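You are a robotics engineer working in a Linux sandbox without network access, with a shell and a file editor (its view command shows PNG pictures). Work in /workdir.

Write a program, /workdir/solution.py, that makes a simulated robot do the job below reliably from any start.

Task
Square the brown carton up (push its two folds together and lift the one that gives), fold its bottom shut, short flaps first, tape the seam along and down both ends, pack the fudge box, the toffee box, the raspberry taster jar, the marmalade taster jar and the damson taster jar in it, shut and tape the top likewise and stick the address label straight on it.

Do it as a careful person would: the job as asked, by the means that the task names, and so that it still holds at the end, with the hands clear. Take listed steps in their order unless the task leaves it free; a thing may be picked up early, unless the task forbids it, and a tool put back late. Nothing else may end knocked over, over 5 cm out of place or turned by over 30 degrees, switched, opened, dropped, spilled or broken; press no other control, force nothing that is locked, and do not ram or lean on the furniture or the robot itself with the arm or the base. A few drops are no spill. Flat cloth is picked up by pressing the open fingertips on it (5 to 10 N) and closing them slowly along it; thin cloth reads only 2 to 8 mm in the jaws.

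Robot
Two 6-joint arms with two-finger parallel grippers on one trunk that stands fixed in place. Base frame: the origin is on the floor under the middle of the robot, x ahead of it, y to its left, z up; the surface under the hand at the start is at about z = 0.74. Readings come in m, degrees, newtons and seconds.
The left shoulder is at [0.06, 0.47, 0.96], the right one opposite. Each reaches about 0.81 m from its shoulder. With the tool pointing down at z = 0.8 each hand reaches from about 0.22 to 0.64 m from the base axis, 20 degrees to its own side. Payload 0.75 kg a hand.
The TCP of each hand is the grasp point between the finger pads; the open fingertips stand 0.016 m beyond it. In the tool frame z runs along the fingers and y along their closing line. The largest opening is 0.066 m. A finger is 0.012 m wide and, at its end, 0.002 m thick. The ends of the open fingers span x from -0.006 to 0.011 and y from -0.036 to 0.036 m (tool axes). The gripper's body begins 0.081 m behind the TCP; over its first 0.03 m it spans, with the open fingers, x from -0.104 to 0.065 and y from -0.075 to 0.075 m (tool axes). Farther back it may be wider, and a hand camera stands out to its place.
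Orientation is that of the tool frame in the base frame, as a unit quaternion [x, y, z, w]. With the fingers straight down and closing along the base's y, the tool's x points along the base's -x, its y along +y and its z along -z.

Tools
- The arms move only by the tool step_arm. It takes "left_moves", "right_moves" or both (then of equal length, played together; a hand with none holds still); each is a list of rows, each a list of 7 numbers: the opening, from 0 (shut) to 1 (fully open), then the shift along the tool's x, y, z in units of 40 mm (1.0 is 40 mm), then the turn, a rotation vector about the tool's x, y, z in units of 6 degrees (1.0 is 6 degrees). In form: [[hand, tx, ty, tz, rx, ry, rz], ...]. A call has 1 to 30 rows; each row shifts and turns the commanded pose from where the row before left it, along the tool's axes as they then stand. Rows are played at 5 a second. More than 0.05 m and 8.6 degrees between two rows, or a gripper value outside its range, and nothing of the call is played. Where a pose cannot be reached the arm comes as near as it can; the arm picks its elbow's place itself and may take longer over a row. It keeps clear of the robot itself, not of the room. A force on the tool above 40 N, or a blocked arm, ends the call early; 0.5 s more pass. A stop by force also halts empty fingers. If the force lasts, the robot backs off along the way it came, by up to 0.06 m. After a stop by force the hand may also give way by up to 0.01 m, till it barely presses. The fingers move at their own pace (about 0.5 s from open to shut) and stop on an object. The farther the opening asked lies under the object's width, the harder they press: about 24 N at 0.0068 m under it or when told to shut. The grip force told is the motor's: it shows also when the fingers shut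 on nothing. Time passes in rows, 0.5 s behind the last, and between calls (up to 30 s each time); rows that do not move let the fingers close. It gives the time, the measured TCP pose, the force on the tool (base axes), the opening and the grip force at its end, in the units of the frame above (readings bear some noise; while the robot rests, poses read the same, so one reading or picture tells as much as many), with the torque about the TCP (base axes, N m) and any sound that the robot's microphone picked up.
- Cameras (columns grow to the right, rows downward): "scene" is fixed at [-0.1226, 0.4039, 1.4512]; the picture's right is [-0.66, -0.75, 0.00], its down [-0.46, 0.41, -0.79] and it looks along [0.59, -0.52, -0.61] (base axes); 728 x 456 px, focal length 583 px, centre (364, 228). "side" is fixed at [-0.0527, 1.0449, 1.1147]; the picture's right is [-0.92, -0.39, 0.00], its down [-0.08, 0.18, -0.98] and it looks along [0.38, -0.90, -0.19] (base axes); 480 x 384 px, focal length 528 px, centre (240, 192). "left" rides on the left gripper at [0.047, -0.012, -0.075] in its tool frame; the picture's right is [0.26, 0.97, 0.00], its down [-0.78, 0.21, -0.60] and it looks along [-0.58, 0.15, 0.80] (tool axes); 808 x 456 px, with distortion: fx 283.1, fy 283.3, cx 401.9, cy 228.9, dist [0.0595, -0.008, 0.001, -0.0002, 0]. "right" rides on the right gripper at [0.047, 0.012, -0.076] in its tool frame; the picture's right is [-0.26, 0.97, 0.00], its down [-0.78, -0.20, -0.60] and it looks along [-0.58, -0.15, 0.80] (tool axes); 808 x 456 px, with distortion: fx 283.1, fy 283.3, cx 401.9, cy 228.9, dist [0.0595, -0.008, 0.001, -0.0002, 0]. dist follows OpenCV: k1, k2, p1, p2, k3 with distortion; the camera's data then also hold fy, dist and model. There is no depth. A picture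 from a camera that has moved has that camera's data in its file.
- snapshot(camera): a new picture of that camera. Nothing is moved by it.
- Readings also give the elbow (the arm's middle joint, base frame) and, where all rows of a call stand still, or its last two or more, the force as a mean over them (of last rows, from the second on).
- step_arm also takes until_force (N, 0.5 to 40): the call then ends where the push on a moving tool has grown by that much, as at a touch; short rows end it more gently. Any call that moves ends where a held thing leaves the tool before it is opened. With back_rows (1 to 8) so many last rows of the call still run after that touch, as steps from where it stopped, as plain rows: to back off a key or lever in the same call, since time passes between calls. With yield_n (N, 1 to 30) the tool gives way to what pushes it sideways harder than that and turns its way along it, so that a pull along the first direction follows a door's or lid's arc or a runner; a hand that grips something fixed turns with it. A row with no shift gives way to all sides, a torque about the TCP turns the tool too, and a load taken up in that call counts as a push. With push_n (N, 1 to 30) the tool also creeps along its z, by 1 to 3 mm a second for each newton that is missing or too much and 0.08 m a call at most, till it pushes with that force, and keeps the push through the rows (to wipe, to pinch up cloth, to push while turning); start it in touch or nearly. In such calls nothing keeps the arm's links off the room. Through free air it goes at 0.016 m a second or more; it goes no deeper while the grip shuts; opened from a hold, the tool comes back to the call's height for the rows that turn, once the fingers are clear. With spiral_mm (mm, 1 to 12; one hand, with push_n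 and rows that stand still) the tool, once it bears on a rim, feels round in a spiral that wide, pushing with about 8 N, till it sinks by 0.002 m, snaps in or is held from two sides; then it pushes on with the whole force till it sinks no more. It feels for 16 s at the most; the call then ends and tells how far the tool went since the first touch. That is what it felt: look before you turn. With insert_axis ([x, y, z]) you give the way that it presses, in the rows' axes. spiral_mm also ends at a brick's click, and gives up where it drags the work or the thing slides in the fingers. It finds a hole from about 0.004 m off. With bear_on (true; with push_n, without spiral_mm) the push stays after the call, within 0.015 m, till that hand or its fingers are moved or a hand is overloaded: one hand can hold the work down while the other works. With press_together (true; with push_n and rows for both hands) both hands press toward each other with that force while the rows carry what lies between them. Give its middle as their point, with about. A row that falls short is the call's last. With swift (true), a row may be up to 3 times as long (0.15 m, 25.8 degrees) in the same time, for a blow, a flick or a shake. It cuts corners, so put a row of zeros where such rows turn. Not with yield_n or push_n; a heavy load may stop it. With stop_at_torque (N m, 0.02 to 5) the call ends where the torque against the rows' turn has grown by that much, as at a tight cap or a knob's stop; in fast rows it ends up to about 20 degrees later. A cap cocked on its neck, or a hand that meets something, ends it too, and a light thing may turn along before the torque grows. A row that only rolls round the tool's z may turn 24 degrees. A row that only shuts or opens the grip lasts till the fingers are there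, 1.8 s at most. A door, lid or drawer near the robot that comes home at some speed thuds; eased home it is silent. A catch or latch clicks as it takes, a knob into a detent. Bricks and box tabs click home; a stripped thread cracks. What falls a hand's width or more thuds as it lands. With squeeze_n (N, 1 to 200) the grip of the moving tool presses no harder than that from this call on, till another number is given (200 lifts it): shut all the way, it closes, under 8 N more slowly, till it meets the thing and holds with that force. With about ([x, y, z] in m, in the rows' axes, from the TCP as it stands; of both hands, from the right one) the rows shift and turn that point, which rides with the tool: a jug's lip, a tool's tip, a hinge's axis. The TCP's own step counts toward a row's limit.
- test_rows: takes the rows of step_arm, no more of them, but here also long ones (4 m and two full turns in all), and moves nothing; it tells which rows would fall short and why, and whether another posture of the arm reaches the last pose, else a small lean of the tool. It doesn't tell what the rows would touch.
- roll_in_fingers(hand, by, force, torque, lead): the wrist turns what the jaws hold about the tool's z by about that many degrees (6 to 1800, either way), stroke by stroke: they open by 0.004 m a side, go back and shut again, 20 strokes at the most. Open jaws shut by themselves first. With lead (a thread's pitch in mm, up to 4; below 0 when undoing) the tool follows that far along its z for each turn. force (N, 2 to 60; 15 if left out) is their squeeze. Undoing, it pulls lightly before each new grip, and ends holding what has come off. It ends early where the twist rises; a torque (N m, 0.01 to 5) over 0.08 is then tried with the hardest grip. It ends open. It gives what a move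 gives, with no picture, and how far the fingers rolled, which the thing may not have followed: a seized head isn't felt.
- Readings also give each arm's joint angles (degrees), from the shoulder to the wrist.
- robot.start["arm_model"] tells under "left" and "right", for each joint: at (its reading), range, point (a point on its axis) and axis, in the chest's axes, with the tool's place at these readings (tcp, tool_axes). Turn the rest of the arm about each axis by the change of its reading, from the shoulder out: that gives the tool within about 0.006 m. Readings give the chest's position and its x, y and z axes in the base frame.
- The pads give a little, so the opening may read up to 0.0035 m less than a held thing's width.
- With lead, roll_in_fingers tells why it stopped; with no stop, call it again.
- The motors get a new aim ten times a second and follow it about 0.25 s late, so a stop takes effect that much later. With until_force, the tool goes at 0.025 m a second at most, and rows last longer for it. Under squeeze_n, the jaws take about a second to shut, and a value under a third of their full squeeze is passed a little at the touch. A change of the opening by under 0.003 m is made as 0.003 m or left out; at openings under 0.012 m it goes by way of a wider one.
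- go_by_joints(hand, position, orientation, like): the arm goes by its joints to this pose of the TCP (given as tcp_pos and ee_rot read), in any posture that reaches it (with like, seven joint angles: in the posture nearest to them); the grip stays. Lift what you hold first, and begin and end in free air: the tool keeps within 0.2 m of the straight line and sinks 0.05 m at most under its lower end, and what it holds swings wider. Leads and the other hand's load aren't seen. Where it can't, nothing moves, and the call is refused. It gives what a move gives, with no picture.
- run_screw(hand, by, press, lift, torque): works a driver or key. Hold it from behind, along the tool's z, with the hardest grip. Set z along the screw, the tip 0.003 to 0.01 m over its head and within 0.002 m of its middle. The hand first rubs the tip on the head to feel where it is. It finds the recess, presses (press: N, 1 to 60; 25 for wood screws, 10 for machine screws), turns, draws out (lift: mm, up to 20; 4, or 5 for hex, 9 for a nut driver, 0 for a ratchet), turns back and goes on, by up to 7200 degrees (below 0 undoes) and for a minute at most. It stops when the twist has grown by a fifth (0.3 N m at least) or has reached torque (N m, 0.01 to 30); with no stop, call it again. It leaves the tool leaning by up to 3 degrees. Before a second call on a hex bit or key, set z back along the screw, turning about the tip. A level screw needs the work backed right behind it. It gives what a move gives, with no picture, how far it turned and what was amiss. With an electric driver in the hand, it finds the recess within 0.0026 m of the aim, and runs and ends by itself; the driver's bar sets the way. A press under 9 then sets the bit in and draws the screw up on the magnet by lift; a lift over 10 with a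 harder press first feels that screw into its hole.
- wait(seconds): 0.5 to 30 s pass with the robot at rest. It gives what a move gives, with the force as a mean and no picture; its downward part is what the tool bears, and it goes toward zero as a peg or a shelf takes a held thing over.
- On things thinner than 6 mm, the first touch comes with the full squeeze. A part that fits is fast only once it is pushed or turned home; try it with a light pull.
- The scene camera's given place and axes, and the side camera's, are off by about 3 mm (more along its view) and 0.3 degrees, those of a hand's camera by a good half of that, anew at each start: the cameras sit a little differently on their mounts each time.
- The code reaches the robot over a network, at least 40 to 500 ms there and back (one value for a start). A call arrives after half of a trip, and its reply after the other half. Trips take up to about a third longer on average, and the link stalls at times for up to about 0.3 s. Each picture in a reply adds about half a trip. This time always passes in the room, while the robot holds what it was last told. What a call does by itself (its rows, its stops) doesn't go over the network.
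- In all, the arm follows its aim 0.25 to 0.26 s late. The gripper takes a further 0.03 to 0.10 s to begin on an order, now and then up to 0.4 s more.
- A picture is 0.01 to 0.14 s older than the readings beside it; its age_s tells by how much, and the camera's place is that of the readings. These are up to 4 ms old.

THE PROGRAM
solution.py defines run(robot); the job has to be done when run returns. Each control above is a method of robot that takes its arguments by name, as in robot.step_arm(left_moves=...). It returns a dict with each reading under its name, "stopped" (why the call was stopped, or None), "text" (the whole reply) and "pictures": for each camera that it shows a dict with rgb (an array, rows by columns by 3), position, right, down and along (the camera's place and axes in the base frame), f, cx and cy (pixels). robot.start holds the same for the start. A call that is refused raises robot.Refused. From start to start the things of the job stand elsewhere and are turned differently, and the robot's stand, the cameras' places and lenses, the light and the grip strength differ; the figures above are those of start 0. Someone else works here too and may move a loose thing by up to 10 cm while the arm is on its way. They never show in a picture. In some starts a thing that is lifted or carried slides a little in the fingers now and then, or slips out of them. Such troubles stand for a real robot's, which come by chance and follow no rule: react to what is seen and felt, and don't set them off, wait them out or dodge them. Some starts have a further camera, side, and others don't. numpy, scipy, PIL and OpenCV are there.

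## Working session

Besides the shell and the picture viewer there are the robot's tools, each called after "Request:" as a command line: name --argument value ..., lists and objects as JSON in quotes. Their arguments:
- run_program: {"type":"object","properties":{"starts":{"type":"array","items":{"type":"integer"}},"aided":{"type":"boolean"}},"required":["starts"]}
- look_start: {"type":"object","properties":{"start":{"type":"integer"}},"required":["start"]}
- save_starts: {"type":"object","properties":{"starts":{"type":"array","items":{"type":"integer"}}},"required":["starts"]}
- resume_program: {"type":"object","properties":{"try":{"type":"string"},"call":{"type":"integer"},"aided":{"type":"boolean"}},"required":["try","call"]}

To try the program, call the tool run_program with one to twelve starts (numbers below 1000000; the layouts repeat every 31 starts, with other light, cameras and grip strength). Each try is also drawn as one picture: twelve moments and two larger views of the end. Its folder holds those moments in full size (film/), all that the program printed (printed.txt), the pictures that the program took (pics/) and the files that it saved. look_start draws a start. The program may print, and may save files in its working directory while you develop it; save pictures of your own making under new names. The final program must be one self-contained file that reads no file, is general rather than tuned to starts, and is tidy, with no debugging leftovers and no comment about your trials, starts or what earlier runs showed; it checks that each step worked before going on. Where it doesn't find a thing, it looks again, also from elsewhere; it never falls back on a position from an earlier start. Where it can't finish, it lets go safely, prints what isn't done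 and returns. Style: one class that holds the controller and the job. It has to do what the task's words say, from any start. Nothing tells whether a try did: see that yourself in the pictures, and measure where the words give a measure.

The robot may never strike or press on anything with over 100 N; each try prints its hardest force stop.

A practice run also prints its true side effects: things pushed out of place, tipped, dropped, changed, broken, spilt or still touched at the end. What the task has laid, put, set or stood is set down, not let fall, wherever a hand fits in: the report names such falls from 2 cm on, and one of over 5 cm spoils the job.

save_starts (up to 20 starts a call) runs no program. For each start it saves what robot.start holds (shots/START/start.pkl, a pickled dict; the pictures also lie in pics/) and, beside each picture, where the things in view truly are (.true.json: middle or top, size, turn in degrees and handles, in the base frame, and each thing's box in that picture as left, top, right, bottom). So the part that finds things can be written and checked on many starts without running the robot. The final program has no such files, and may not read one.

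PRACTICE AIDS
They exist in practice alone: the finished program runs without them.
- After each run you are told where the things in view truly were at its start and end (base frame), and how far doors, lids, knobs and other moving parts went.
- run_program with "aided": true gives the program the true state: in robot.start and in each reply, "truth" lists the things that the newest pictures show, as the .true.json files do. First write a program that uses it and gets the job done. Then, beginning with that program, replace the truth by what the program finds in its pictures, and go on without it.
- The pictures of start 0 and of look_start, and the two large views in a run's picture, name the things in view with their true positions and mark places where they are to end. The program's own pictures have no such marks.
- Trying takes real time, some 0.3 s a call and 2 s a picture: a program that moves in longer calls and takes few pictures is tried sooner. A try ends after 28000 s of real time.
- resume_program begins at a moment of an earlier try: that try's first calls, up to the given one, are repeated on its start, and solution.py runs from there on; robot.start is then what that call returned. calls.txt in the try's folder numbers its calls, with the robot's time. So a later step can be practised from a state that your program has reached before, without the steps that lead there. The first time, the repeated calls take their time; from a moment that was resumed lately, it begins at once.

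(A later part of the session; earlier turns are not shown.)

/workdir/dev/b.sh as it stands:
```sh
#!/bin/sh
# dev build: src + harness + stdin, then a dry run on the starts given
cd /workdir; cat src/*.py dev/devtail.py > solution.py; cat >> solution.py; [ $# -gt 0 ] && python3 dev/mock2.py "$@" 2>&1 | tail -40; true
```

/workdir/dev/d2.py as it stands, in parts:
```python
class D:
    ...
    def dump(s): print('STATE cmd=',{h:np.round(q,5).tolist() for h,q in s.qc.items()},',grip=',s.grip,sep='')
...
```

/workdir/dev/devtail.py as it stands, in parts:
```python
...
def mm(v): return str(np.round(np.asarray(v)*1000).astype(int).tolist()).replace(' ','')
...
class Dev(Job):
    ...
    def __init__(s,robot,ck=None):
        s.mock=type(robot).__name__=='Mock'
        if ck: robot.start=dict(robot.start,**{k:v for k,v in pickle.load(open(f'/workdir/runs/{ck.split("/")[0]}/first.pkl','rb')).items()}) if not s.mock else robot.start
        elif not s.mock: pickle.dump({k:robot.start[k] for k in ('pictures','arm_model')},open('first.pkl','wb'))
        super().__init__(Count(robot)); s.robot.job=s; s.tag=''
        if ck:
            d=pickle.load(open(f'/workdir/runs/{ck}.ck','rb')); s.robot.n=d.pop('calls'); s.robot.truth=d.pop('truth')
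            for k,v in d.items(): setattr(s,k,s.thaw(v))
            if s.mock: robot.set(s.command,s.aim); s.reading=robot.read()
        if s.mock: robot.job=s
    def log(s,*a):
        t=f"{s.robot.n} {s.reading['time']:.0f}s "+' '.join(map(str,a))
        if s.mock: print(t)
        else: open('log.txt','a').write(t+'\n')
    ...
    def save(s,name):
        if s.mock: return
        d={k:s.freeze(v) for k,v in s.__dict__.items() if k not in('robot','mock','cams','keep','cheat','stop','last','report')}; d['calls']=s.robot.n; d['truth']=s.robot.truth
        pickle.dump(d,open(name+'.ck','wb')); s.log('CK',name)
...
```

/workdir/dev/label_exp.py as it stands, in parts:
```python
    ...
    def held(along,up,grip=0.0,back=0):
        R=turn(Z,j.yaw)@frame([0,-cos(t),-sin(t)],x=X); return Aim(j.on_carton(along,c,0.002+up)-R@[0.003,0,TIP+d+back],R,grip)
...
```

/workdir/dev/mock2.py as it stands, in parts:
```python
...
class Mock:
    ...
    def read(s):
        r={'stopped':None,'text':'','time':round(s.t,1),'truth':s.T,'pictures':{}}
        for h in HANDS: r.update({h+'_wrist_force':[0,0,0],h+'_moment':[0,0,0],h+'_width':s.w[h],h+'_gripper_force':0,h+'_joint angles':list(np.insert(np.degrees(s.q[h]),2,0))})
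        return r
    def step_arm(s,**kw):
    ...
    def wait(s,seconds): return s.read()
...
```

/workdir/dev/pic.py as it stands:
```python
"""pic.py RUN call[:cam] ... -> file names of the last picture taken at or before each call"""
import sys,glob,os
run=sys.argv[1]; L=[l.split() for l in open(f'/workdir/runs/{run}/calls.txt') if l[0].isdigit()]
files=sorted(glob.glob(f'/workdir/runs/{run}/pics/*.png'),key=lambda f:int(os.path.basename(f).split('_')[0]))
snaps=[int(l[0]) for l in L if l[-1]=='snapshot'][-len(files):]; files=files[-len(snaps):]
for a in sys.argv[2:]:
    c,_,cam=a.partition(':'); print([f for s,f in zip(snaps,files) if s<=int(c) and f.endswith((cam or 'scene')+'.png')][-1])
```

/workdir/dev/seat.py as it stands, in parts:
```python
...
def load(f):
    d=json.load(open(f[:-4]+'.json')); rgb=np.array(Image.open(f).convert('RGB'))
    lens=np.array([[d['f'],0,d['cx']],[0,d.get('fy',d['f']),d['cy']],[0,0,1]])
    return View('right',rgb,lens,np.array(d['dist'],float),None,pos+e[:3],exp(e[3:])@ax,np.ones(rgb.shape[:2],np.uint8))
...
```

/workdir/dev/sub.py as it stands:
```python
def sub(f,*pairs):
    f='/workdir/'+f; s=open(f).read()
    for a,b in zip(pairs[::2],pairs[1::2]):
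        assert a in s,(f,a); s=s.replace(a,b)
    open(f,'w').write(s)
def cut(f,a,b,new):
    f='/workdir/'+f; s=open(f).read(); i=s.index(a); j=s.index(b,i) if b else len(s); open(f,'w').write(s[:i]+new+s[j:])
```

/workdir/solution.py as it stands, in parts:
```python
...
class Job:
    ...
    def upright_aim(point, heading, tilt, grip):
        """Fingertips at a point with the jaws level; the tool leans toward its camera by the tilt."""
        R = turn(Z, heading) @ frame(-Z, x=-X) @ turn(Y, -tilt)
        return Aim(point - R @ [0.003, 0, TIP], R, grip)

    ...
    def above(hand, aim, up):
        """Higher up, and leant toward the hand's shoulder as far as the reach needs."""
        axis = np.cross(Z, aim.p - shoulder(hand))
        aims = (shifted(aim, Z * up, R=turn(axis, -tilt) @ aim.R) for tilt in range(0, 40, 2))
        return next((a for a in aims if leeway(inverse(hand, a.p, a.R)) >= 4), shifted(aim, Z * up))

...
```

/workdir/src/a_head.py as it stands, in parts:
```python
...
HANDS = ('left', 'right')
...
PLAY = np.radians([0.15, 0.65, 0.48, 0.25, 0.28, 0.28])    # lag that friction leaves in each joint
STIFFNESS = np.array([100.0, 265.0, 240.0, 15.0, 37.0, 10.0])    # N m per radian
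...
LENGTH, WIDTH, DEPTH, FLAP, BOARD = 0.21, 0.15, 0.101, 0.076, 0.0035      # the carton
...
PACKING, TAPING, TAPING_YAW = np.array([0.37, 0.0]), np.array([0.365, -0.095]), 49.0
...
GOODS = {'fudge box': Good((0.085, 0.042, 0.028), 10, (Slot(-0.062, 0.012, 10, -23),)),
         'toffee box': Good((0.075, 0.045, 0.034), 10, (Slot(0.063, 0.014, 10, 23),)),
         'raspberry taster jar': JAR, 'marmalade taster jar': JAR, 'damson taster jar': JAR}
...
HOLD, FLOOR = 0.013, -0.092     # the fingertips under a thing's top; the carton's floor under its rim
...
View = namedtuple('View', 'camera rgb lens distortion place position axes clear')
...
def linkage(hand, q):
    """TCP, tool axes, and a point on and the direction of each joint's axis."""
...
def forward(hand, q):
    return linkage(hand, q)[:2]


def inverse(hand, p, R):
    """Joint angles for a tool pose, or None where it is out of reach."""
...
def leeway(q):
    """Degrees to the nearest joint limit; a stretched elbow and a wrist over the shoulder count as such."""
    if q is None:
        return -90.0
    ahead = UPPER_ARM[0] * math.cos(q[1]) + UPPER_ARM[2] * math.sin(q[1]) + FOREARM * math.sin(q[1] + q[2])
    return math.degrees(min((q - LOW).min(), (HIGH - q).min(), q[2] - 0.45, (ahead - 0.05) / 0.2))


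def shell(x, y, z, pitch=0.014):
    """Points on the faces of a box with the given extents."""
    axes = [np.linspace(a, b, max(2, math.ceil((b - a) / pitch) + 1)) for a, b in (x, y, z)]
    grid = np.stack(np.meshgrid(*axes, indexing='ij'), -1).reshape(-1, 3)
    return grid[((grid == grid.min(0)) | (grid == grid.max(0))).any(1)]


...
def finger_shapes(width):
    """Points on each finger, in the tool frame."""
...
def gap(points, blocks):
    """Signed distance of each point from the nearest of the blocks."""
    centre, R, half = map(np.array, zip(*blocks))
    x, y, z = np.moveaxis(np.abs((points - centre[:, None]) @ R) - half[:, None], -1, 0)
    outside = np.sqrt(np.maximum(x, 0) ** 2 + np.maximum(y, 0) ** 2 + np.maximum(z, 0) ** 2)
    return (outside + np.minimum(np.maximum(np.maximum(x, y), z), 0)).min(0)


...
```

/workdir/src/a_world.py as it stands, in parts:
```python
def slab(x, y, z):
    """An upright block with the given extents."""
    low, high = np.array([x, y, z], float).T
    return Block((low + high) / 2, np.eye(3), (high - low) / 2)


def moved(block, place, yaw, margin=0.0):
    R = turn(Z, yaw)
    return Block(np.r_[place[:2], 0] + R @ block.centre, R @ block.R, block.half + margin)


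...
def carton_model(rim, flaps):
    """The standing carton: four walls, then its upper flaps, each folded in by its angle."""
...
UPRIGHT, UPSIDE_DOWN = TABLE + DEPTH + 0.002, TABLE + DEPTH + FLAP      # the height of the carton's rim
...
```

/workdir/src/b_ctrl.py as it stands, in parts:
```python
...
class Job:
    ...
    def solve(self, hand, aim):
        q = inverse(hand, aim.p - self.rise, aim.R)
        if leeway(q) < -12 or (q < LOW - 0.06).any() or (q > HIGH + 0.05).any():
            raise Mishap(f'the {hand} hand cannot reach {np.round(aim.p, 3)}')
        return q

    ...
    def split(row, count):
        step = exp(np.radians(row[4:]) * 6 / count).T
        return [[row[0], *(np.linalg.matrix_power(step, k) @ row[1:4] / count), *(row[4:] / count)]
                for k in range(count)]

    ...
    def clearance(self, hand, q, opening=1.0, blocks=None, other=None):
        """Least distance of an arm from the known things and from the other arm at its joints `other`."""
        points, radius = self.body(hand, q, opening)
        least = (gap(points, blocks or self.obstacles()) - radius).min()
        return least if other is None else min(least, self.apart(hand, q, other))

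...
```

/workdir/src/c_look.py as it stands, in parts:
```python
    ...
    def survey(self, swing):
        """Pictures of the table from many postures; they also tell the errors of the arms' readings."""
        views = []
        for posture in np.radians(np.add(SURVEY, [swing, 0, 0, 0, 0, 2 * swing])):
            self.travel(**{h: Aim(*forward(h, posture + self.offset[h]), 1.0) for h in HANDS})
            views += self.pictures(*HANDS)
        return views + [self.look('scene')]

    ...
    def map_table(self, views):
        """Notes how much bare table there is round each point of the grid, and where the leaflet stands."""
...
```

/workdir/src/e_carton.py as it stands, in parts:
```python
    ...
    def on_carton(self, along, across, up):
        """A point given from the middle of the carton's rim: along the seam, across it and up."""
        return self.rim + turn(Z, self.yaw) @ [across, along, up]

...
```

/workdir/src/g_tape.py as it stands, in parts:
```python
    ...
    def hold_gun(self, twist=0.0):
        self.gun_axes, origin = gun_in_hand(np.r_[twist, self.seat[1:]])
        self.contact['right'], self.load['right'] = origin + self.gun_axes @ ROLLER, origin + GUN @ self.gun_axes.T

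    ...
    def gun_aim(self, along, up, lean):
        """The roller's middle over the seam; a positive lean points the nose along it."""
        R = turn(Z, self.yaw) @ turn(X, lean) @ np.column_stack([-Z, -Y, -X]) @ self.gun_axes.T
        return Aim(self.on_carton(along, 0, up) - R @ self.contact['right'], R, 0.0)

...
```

View /workdir/pics/a.png

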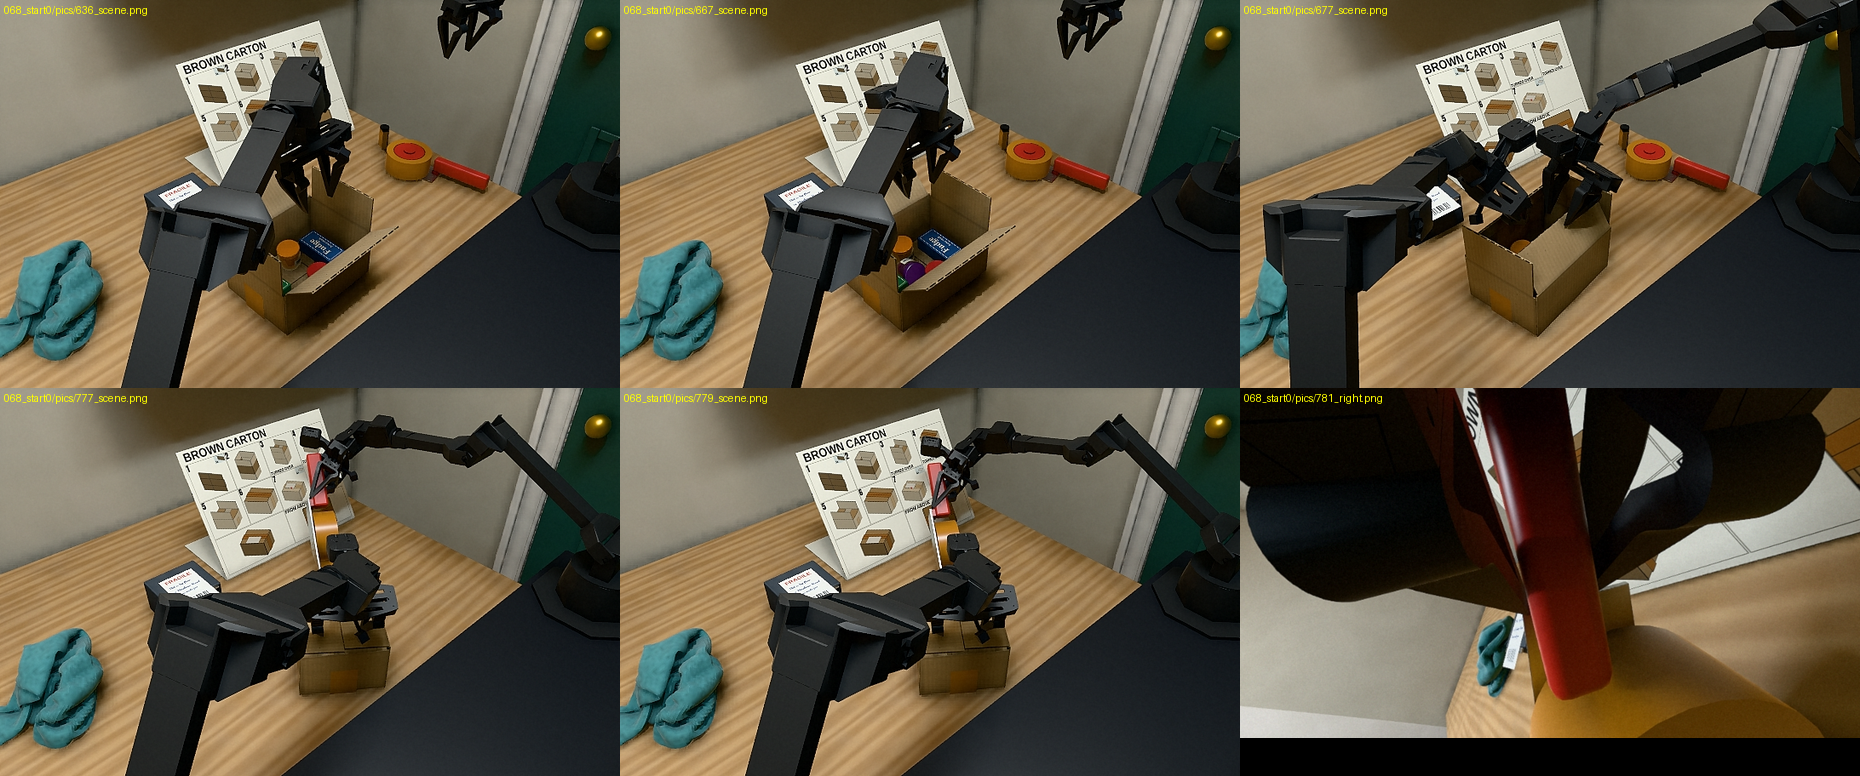

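```bash
cd /workdir; export OMP_NUM_THREADS=1 OPENBLAS_NUM_THREADS=1; cat > /tmp/r.py <<'EOF'
def run(robot):
    d=Dev(robot,ck='068_start0/10'); d.seat=np.array([1,1.5,-6,1.2,-2.3]); d.hold_gun(); d.held['right']='tape gun'; end=LENGTH/2+0.014
    print(mm(d.rim),d.yaw,d.blocks['leaflet'][0].centre, np.degrees(d.offset['right']).round(1))
    for pl in [(-end - 0.03, -0.04, 54),(-end-0.012,-0.05,56),(-end,-0.05,57),(-end,-0.006,57),(-end - 0.004, 0.018, 40)]:
        a=d.gun_aim(*pl); q=d.solve('right',a); p,R,pts,ax=linkage('right',q); J=np.vstack([np.cross(ax,p-pts).T,ax.T]); F=np.linalg.inv(J.T)[:3]*(PLAY*STIFFNESS)
        print(pl,mm(a.p),np.degrees(q).round(),{n:round(d.clearance('right',q,0.3,b)*1000) for n,b in d.blocks.items() if n in('leaflet','table','stand','label')},'fric',np.linalg.norm(F,axis=0).round())
    print()
EOF
sh dev/b.sh -v 0 < /tmp/r.py; tail -5 runs/068_start0/calls.txt
```

```text
Traceback (most recent call last):
  File "/workdir/dev/mock2.py", line 43, in <module>
    with contextlib.redirect_stdout(buf): G['run'](m)
                                          ~~~~~~~~^^^
  File "/workdir/solution.py", line 1965, in run
    a=d.gun_aim(*pl); q=d.solve('right',a); p,R,pts,ax=linkage('right',q); J=np.vstack([np.cross(ax,p-pts).T,ax.T]); F=np.linalg.inv(J.T)[:3]*(PLAY*STIFFNESS)
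                        ~~~~~~~^^^^^^^^^^^
  File "/workdir/solution.py", line 561, in solve
    raise Mishap(f'the {hand} hand cannot reach {np.round(aim.p, 3)}')
<run_path>.Mishap: the right hand cannot reach [ 0.637 -0.281  0.893]
737 1131.9 s snapshot
738 1133.2 s step_arm
739 1133.4 s snapshot
740 1133.7 s snapshot
741 1134.0 s snapshot
```

```bash
cd /workdir; export OMP_NUM_THREADS=1 OPENBLAS_NUM_THREADS=1; sed -i 's/\[(-end - 0.03, -0.04, 54),/[/' /tmp/r.py; sh dev/b.sh -v 0 < /tmp/r.py; wc solution.py src/*.py | tail -14
```

```text
[361,-91,843] 53.517986015248596 [ 0.7772 -0.185   0.88  ] [-1.6 -0.  -0.3  3.2  1.7  0.1]
(-0.131, -0.05, 56) [625,-272,877] [  2.  66.  36.  64.  91. -37.] {'table': 11, 'stand': 130, 'label': 194, 'leaflet': 2} fric [ 0. 24. 31.  0.  1.  0.]
(-0.119, -0.05, 57) [616,-266,874] [  2.  64.  41.  64.  89. -39.] {'table': 8, 'stand': 136, 'label': 194, 'leaflet': 8} fric [ 0. 20. 26.  0.  1.  0.]
(-0.119, -0.006, 57) [616,-266,918] [  2.  60.  40.  64.  91. -35.] {'table': 52, 'stand': 145, 'label': 194, 'leaflet': 20} fric [ 0. 20. 26.  0.  1.  0.]
(-0.123, 0.018, 40) [594,-249,994] [  6.  41.  55.  54.  82. -40.] {'table': 92, 'stand': 188, 'label': 195, 'leaflet': 87} fric [ 0. 14. 18.  0.  1.  0.]


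0  0 s carries 0
   205   1457   9464 src/a_head.py
   188   1371  10464 src/a_vision.py
   108    961   6142 src/a_world.py
   223   1555  12751 src/b_ctrl.py
   189   1314  11411 src/c_look.py
   208   1443  12161 src/d_goods.py
   192   1447  11793 src/e_carton.py
    70    356   3722 src/f_shut.py
   133    805   7431 src/g_tape.py
    99    640   5711 src/h_turn.py
    20    140   1255 src/i_pack.py
    86    495   4705 src/j_label.py
    70    181   2334 src/k_main.py
  3758  25113 210639 total
```

```bash
cd /workdir; export OMP_NUM_THREADS=1 OPENBLAS_NUM_THREADS=1; cat > /tmp/r.py <<'EOF'
def run(robot):
    import glob
    d=Dev(robot,ck='068_start0/10'); d.held['right']='tape gun'; end=LENGTH/2+0.014; B={}
    for f in ('066_start0','066_start24','063_start6','063_start12','063_start20','062_start15'):
        try: V=[View(*v) for v in pickle.load(open(f'/workdir/runs/{f}/survey.views','rb'))['views']]
        except Exception as e: continue
        d.blocks.update({n:[slab((2,3),(0,1),(0,1))] for n in GOODS}); d.map_table(V); B[f]=d.blocks['leaflet']; b=B[f][0]; print(f,mm(b.centre-b.R@(b.half*[1,0,1])),round(b.half[1],2),round(math.degrees(math.atan2(-b.R[0,1],b.R[1,1]))))
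    for seat in ([0,-9,9,0,1],[0,0,4,0,-3]):
      for yaw,c in ((49,TAPING),(52,TAPING),(46,TAPING)):
        d.seat=np.array(seat,float); d.hold_gun(); d.rim=np.r_[c,UPRIGHT]; d.yaw=yaw; o=[]
        for pl in [(-end-0.012,-0.05,56),(-end-0.012,-0.05,51),(end+0.009,-0.004,-68),(end+0.009,-0.004,-63)]:
            q=d.solve('right',d.gun_aim(*pl)); o.append(f"el{math.degrees(q[2]):.0f}"+(str([round(d.clearance('right',q,0.3,b)*1000) for b in B.values()]) if pl[0]<0 else ''))
        print(seat[1],yaw,*o)
    print()
EOF
sh dev/b.sh -v 0 < /tmp/r.py
```

```text
066_start0 [685,-185,740] 0.15 0
066_start24 [695,-185,740] 0.1 0
063_start6 [825,-210,740] 0.02 0
063_start12 [715,-220,740] 0.15 4
063_start20 [735,-25,740] 0.13 0
062_start15 [725,-295,740] 0.16 0
-9 49 el72[55, 89, 219, 82, 176, 80] el76[67, 94, 223, 97, 178, 96] el64 el68
-9 52 el65[37, 69, 200, 67, 161, 67] el69[48, 77, 211, 83, 163, 83] el72 el75
-9 46 el80[72, 100, 232, 99, 191, 94] el83[83, 103, 235, 113, 192, 110] el55 el60
0 49 el58[35, 82, 202, 63, 176, 63] el63[44, 83, 211, 79, 178, 79] el45 el51
0 52 el48[13, 60, 181, 49, 161, 50] el54[29, 62, 191, 65, 163, 67] el56 el60
0 46 el67[57, 100, 224, 78, 191, 76] el71[64, 103, 231, 93, 192, 92] el29 el38


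0  0 s carries 0
```

```bash
cd /workdir; grep -E " (set|picked|packed) " runs/068_start0/log.txt | cut -c1-110 | tail -12; python3 - <<'EOF'
import subprocess
from PIL import Image
import numpy as np
L=[l.split() for l in open('runs/068_start0/log.txt')]; c=[l[0] for l in L if l[2] in('set','picked','packed')][-3:]
F=subprocess.check_output(['python3','dev/pic.py','068_start0',*c,'610:left']).decode().split(); print(F)
ims=[Image.open(f).convert('RGB') for f in F]
out=[ims[0].crop((130,200,330,456)).resize((350,448)),ims[1].crop((270,150,480,400)).resize((376,448)),ims[2].crop((270,150,480,400)).resize((376,448)),ims[3].resize((794,448))]
Image.fromarray((255*(np.hstack(out)/255.)**0.7).astype(np.uint8)).save('pics/a.png')
EOF
```

```text
488 780s picked l[550,182,837] b[1,-1,3] w42.9 r[298,-119,1017] b[1,1,0] | bt=-48 ft=-48 lb=90 w=88 c[448,4,79
496 793s set l[418,-17,781] b[1,0,0] w42.9 r[364,-387,1079] b[2,-1,0] | bb=90 fb=90 ft=-48 lb=90 w=88 rb=90 w=
499 798s packed l[418,-2,952] b[-1,0,-3] w54.0 r[363,-387,1079] b[3,-1,0] | bt=-48 fb=90 ft=-48 w=88 w=88 c[44
521 825s WARN recover packed stopped in row 4 (left hand): the held thing left the tool; the commanded pose is
551 858s picked l[419,392,837] b[1,0,1] w44.0 r[303,-123,1017] b[0,0,-2] | bt=-48 ft=-48 w=88 w=88 c[448,4,792
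552 860s WARN recover picked stopped in row 1 (left hand): the held thing left the tool; the commanded pose is
582 894s picked l[429,432,837] b[0,0,1] w42.9 r[302,-121,1013] b[0,-2,2] | bt=-48 ft=-48 rb=90 w=88 c[448,4,79
592 912s set l[331,-21,782] b[1,0,-2] w42.9 r[365,-391,1081] b[1,3,-2] | bb=90 bt=-48 fb=90 lb=90 w=88 rb=90 w
595 916s packed l[331,-6,950] b[0,1,-3] w54.0 r[365,-391,1082] b[1,3,-3] | bb=90 bt=-48 ft=-48 w=88 w=88 c[448
615 939s picked l[353,394,839] b[-1,1,0] w42.9 r[302,-123,1010] b[1,0,6] | bt=-48 ft=-48 rb=90 w=88 c[448,4,79
623 952s set l[375,9,783] b[-1,0,-3] w42.9 r[364,-388,1081] b[2,0,-2] | bb=90 fb=90 lb=90 w=88 rb=90 w=88 c[45
626 957s packed l[375,-7,955] b[0,2,-6] w54.0 r[364,-388,1081] b[2,0,-2] | bb=90 bt=-48 ft=-48 w=88 w=88 c[456
['/workdir/runs/068_start0/pics/655_scene.png', '/workdir/runs/068_start0/pics/663_scene.png', '/workdir/runs/068_start0/pics/666_scene.png', '/workdir/runs/068_start0/pics/649_left.png']
```

View /workdir/pics/a.png

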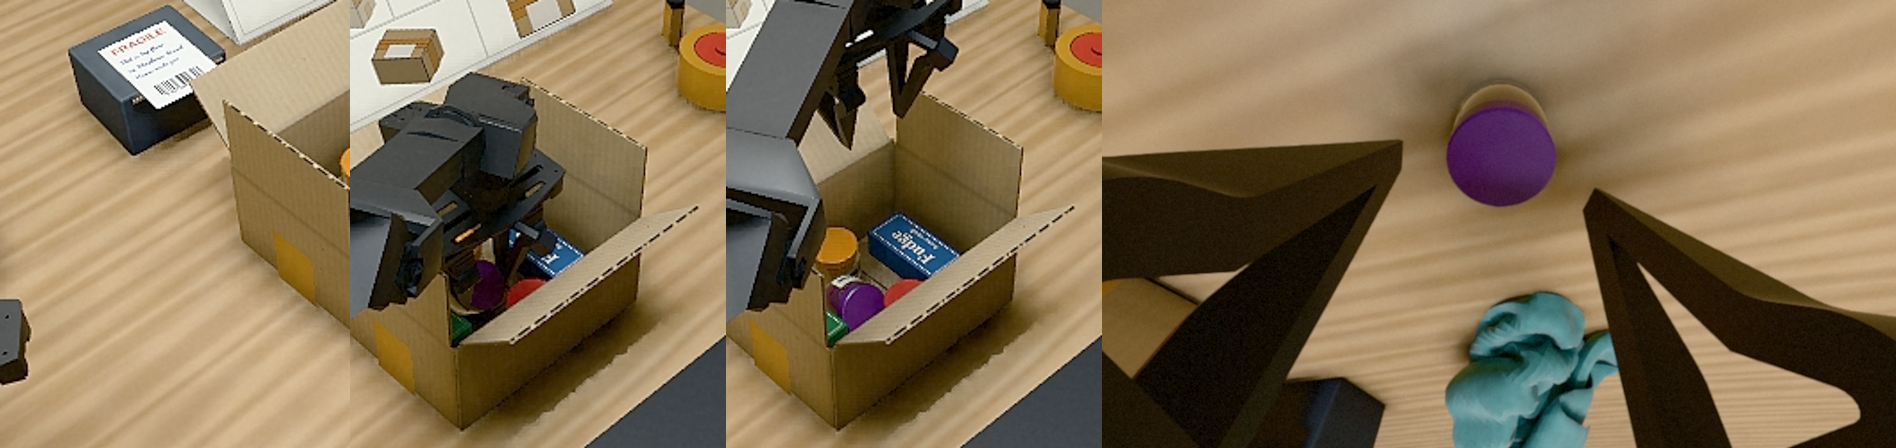

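```bash
cd /workdir; export OMP_NUM_THREADS=1 OPENBLAS_NUM_THREADS=1; cat > /tmp/r.py <<'EOF'
def run(robot):
    d=Dev(robot,ck='068_start0/8'); d.rim=np.r_[PACKING,UPRIGHT]; d.yaw=0
    B=[moved(b,d.rim,0) for b in carton_model(UPRIGHT,dict(left=0,right=0,far=-46,near=-46)).blocks]
    parts=[shell((-0.038, 0.022), (-0.075, 0.075), (-0.100, -0.077), 0.005),shell((0.040, 0.066), (-0.030, 0.030), (-0.097, -0.073), 0.005),shell((-0.104, -0.060), (-0.022, 0.022), (-0.135, -0.088), 0.005),np.vstack(finger_shapes(0.054))]
    for along,across,tilts in ((-0.018,0.044,(12,16,20,24)),(-0.018,0.047,(16,20,24)),(-0.018,-0.044,(-4,-8,-12,-16)),(-0.018,-0.047,(-8,-12,-16)),(0.01,0,(0,5,10))):
        for tilt in tilts:
            a=d.upright_aim(d.on_carton(along,across,FLOOR+0.029),0,tilt,0.8); m=d.upright_aim(d.on_carton(along,across,-0.035),0,tilt,0.8)
            print(along,across,tilt,[round(gap(a.p+P@a.R.T,B).min()*1000) for P in parts],[round(leeway(inverse(h,a.p,a.R))) for h in HANDS],[round(min(gap(x.p+np.vstack(parts)@x.R.T,B).min() for x in [d.above(h,m,u) for u in (0.14,0.09,0.04,0)])*1000) for h in HANDS])
    print()
EOF
sh dev/b.sh -v 0 < /tmp/r.py
```

```text
-0.018 0.044 12 [12, 40, 8, 14] [7, 15] [12, 12]
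-0.018 0.044 16 [12, 34, 17, 18] [9, 17] [12, 12]
-0.018 0.044 20 [12, 27, 27, 23] [11, 18] [12, 12]
-0.018 0.044 24 [12, 20, 37, 25] [12, 19] [12, 12]
-0.018 0.047 16 [12, 37, 15, 15] [9, 16] [12, 12]
-0.018 0.047 20 [12, 30, 25, 20] [10, 17] [12, 12]
-0.018 0.047 24 [12, 23, 35, 22] [12, 18] [12, 12]
-0.018 -0.044 -4 [12, 3, 27, 11] [12, 19] [12, 12]
-0.018 -0.044 -8 [12, 11, 17, 15] [9, 17] [12, 12]
-0.018 -0.044 -12 [12, 18, 6, 19] [7, 15] [12, 12]
-0.018 -0.044 -16 [12, 25, -2, 24] [3, 12] [12, 12]
-0.018 -0.047 -8 [12, 9, 19, 12] [10, 17] [12, 12]
-0.018 -0.047 -12 [12, 16, 8, 16] [7, 15] [12, 12]
-0.018 -0.047 -16 [12, 23, -2, 21] [4, 13] [12, 12]
0.01 0 0 [20, 27, 7, 41] [14, 9] [20, 20]
0.01 0 5 [20, 17, 20, 41] [16, 12] [20, 20]
0.01 0 10 [20, 8, 33, 38] [18, 14] [20, 20]


0  0 s carries 0
```

```bash
cd /workdir; export OMP_NUM_THREADS=1 OPENBLAS_NUM_THREADS=1; cat > /tmp/r.py <<'EOF'
def run(robot):
    d=Dev(robot,ck='068_start0/10'); r=robot.start
    print(np.round(d.reading['left_wrist_force']),d.reading['left_tcp_pos'],'->',np.round(r['left_wrist_force']),r['left_tcp_pos'],np.round(r['right_wrist_force']))
    r=robot.wait(seconds=1); print(np.round(r['left_wrist_force']),r['left_tcp_pos'],np.round(r['right_wrist_force']))
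    r=robot.step_arm(left_moves=[[1,0,0,-0.5,0,0,0]]*2+[[1,0,0,0,0,0,0]]*2); print(np.round(r['left_wrist_force']),r['left_tcp_pos'],mm(forward('left',d.command['left'])[0]))
EOF
sh dev/b.sh < /tmp/r.py
```

```text
(no output)
```

Request:
resume_program --try "068_start0" --call 738

```text
start 0: the program crashed; ended at 1092 s after 0 calls; force stops 0; side effects: taster raspberry was dropped, not set down; raspberry taster jar was let fall 8 cm into its place; picture: runs/069_start0/film.png
truly, at the start (base frame, m): brown carton middle [0.42, -0.065, 0.742], turned -90.0 degrees; fudge box middle [0.609, -0.219, 0.754], turned -16.0 degrees; brown carton inside top [0.375, -0.065, 0.818], turned -90.0 degrees; toffee box middle [0.613, -0.3, 0.757], turned 19.0 degrees; raspberry taster jar middle [0.332, 0.106, 0.761], turned 81.0 degrees; marmalade taster jar middle [0.483, 0.091, 0.761], turned -70.0 degrees; damson taster jar middle [0.345, 0.172, 0.761], turned -23.0 degrees; address label middle [0.63, 0.07, 0.815], turned -90.0 degrees; brown carton back bottom flap middle [0.331, -0.215, 0.751], turned to 0.0 degrees (shut 90.0, open 0.0); brown carton back wall middle [0.42, -0.215, 0.751], turned to 178.0 degrees (shut 90.0, open 0.0); brown carton left bottom flap middle [0.335, -0.035, 0.748], turned to 0.0 degrees (shut 90.0, open 0.0); brown carton back top flap middle [0.509, -0.215, 0.751], turned to 0.0 degrees (shut 90.0, open 0.0); brown carton front bottom flap middle [0.331, -0.065, 0.742], turned to 0.0 degrees (shut 90.0, open 0.0); brown carton left wall middle [0.42, -0.035, 0.748], turned to 2.0 degrees (shut 90.0, open 0.0); brown carton front top flap middle [0.509, -0.065, 0.742], turned to 0.0 degrees (shut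 90.0, open 0.0); brown carton left top flap middle [0.505, -0.035, 0.748], turned to 0.0 degrees (shut 90.0, open 0.0)
truly, at the end (base frame, m): brown carton middle [0.448, 0.005, 0.792], turned -87.0 degrees; fudge box middle [0.387, -0.071, 0.761], turned 3.0 degrees; brown carton inside top [0.371, 0.001, 0.748], turned -87.0 degrees; toffee box middle [0.375, 0.065, 0.764], turned 2.0 degrees; raspberry taster jar middle [0.404, 0.362, 0.761], turned 76.0 degrees; marmalade taster jar middle [0.414, -0.012, 0.767], turned -37.0 degrees; damson taster jar middle [0.348, 0.397, 0.761], turned 7.0 degrees; address label middle [0.63, 0.07, 0.815], turned -90.0 degrees; teal t-shirt middle [0.609, 0.361, 0.775], its own corners (two of the hem, then the upper outer ends) [[0.634, 0.301, 0.741], [0.586, 0.351, 0.741], [0.62, 0.467, 0.741], [0.648, 0.385, 0.741]], the middle of its top edge [0.631, 0.377, 0.817], 17% lying open
truly, parts that move: brown carton back bottom flap turns from 90 (shut) to 0 (open) degrees: 0 at the start, 0 to 90.3 on the way, 90.2 at the end; brown carton back wall turns from 90 (shut) to 0 (open) degrees: 178 at the start, 92.2 to 178 on the way, 92.2 at the end; brown carton left bottom flap turns from 90 (shut) to 0 (open) degrees: 0 at the start, 0 to 90 on the way, 89.9 at the end; brown carton back top flap turns from 90 (shut) to 0 (open) degrees: 0 at the start, -92.7 to 2 on the way, -48.1 at the end; brown carton front bottom flap turns from 90 (shut) to 0 (open) degrees: 0 at the start, 0 to 90.3 on the way, 90.1 at the end; brown carton left wall turns from 90 (shut) to 0 (open) degrees: 2 at the start, 2 to 87.8 on the way, 87.8 at the end; brown carton front top flap turns from 90 (shut) to 0 (open) degrees: 0 at the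 start, -90.3 to 1.1 on the way, -46.9 at the end; brown carton left top flap turns from 90 (shut) to 0 (open) degrees: 0 at the start, 0 to 0 on the way, -0 at the end
Traceback (most recent call last):
  File "solution.py", line 1962, in run
    d=Dev(robot,ck='068_start0/10'); r=robot.start
  File "solution.py", line 1817, in __init__
    if ck: robot.start=dict(robot.start,**{k:v for k,v in pickle.load(open(f'/workdir/runs/{ck.split("/")[0]}/first.pkl','rb')).items()}) if not s.mock else robot.start
                                                                      ~~~~^^^^^^^^^^^^^^^^^^^^^^^^^^^^^^^^^^^^^^^^^^^^^^^^^^^^
FileNotFoundError: [Errno 2] No such file or directory: '/workdir/runs/068_start0/first.pkl'
```

```bash
cd /workdir; export OMP_NUM_THREADS=1 OPENBLAS_NUM_THREADS=1; cp runs/066_start0/first.pkl runs/068_start0/
python3 - <<'EOF'
exec(open('dev/sub.py').read())
sub('dev/devtail.py',"        elif not s.mock: pickle.dump({k:robot.start","        if not s.mock: pickle.dump({k:robot.start")
EOF
cat > /tmp/r.py <<'EOF'
def run(robot):
    r=robot.wait(seconds=1); print(np.round(r['left_wrist_force']),r['left_tcp_pos'])
    for k in range(4):
        r=robot.step_arm(right_moves=[[0,0,0,-0.5,0,0,0]]*3+[[0,0,0,0.5,0,0,0]]*3,until_force=0.5); print(r['stopped'],np.round(r['left_wrist_force']),r['left_tcp_pos'])
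        if r['stopped']: break
    r=robot.wait(seconds=1); print(np.round(r['left_wrist_force']),r['left_tcp_pos'])
    r=robot.step_arm(right_moves=[[0,0,0,-0.5,0,0,0]]*3); print(r['stopped'],np.round(r['left_wrist_force']),r['left_tcp_pos'])
    r=robot.step_arm(right_moves=[[0,1.2,0,0,0,0,0]]*20); print(r['stopped'],[l for l in r['text'].split('\n') if 'pose' in l],np.round(r['left_wrist_force']),r['left_tcp_pos'])
EOF
sed -i '$d' /tmp/r.py; sh dev/b.sh < /tmp/r.py
```

```text
(no output)
```

Request:
resume_program --try "066_start0" --call 207

```text
start 0: the program ran to its end; ended at 337 s after 4 calls; force stops 0; side effects: jam carton back bottom is still touched; jam carton front bottom is still touched; picture: runs/070_start0/film.png
truly, at the start (base frame, m): brown carton middle [0.42, -0.065, 0.742], turned -90.0 degrees; fudge box middle [0.609, -0.219, 0.754], turned -16.0 degrees; brown carton inside top [0.375, -0.065, 0.818], turned -90.0 degrees; toffee box middle [0.613, -0.3, 0.757], turned 19.0 degrees; raspberry taster jar middle [0.332, 0.106, 0.761], turned 81.0 degrees; marmalade taster jar middle [0.483, 0.091, 0.761], turned -70.0 degrees; damson taster jar middle [0.345, 0.172, 0.761], turned -23.0 degrees; address label middle [0.63, 0.07, 0.815], turned -90.0 degrees; brown carton back bottom flap middle [0.331, -0.215, 0.751], turned to 0.0 degrees (shut 90.0, open 0.0); brown carton back wall middle [0.42, -0.215, 0.751], turned to 178.0 degrees (shut 90.0, open 0.0); brown carton left bottom flap middle [0.335, -0.035, 0.748], turned to 0.0 degrees (shut 90.0, open 0.0); brown carton back top flap middle [0.509, -0.215, 0.751], turned to 0.0 degrees (shut 90.0, open 0.0); brown carton front bottom flap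 middle [0.331, -0.065, 0.742], turned to 0.0 degrees (shut 90.0, open 0.0); brown carton left wall middle [0.42, -0.035, 0.748], turned to 2.0 degrees (shut 90.0, open 0.0); brown carton front top flap middle [0.509, -0.065, 0.742], turned to 0.0 degrees (shut 90.0, open 0.0); brown carton left top flap middle [0.505, -0.035, 0.748], turned to 0.0 degrees (shut 90.0, open 0.0)
truly, at the end (base frame, m): brown carton middle [0.309, -0.159, 0.866], turned -40.0 degrees; fudge box middle [0.609, -0.219, 0.754], turned -16.0 degrees; brown carton inside top [0.359, -0.101, 0.911], turned -40.0 degrees; toffee box middle [0.613, -0.3, 0.757], turned 19.0 degrees; raspberry taster jar middle [0.429, 0.398, 0.761], turned 81.0 degrees; marmalade taster jar middle [0.55, 0.184, 0.761], turned -70.0 degrees; damson taster jar middle [0.348, 0.397, 0.761], turned 7.0 degrees; address label middle [0.63, 0.07, 0.815], turned -90.0 degrees; brown carton left bottom flap middle [0.308, -0.06, 0.913], turned to 89.6 degrees (shut 90.0, open 0.0); brown carton left wall middle [0.28, -0.034, 0.866], turned to 87.4 degrees (shut 90.0, open 0.0); brown carton front bottom flap middle [0.334, -0.13, 0.919], turned to 86.6 degrees (shut 90.0, open 0.0); brown carton back bottom flap middle [0.389, -0.076, 0.92], turned to 85.6 degrees (shut 90.0, open 0.0); brown carton back wall middle [0.414, -0.046, 0.866], turned to 92.6 degrees (shut 90.0, open 0.0); brown carton right bottom flap middle [0.415, -0.146, 0.913], turned to 89.6 degrees (shut 90.0, open 0.0); brown carton left top flap middle [0.28, -0.033, 0.781], turned to 0.0 degrees (shut 90.0, open 0.0); brown carton front top flap middle [0.312, -0.156, 0.778], turned to 6.5 degrees (shut 90.0, open 0.0)
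truly, parts that move: brown carton back bottom flap turns from 90 (shut) to 0 (open) degrees: 0 at the start, 0 to 90.3 on the way, 85.6 at the end; brown carton back wall turns from 90 (shut) to 0 (open) degrees: 178 at the start, 92.5 to 178 on the way, 92.6 at the end; brown carton left bottom flap turns from 90 (shut) to 0 (open) degrees: 0 at the start, 0 to 90 on the way, 89.6 at the end; brown carton back top flap turns from 90 (shut) to 0 (open) degrees: 0 at the start, 0 to 0 on the way, 0 at the end; brown carton front bottom flap turns from 90 (shut) to 0 (open) degrees: 0 at the start, 0 to 90.3 on the way, 86.6 at the end; brown carton left wall turns from 90 (shut) to 0 (open) degrees: 2 at the start, 2 to 87.5 on the way, 87.4 at the end; brown carton front top flap turns from 90 (shut) to 0 (open) degrees: 0 at the start, 0 to 6.5 on the way, 6.5 at the end; brown carton left top flap turns from 90 (shut) to 0 (open) degrees: 0 at the start, 0 to 0 on the way, 0 at the end
[ 1. -2. 24.] [0.3103, -0.0496, 0.9383]
stopped in row 1 (right hand): the force on the tool changed by as much as was asked; the commanded pose now lies on the row's line, as far along as the tool got [ 1. -2.  4.] [0.3104, -0.0493, 0.9403]
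[ 2. -4.  5.] [0.3105, -0.0499, 0.9412]
None [ 1. -4.  5.] [0.3106, -0.0499, 0.9415]
```

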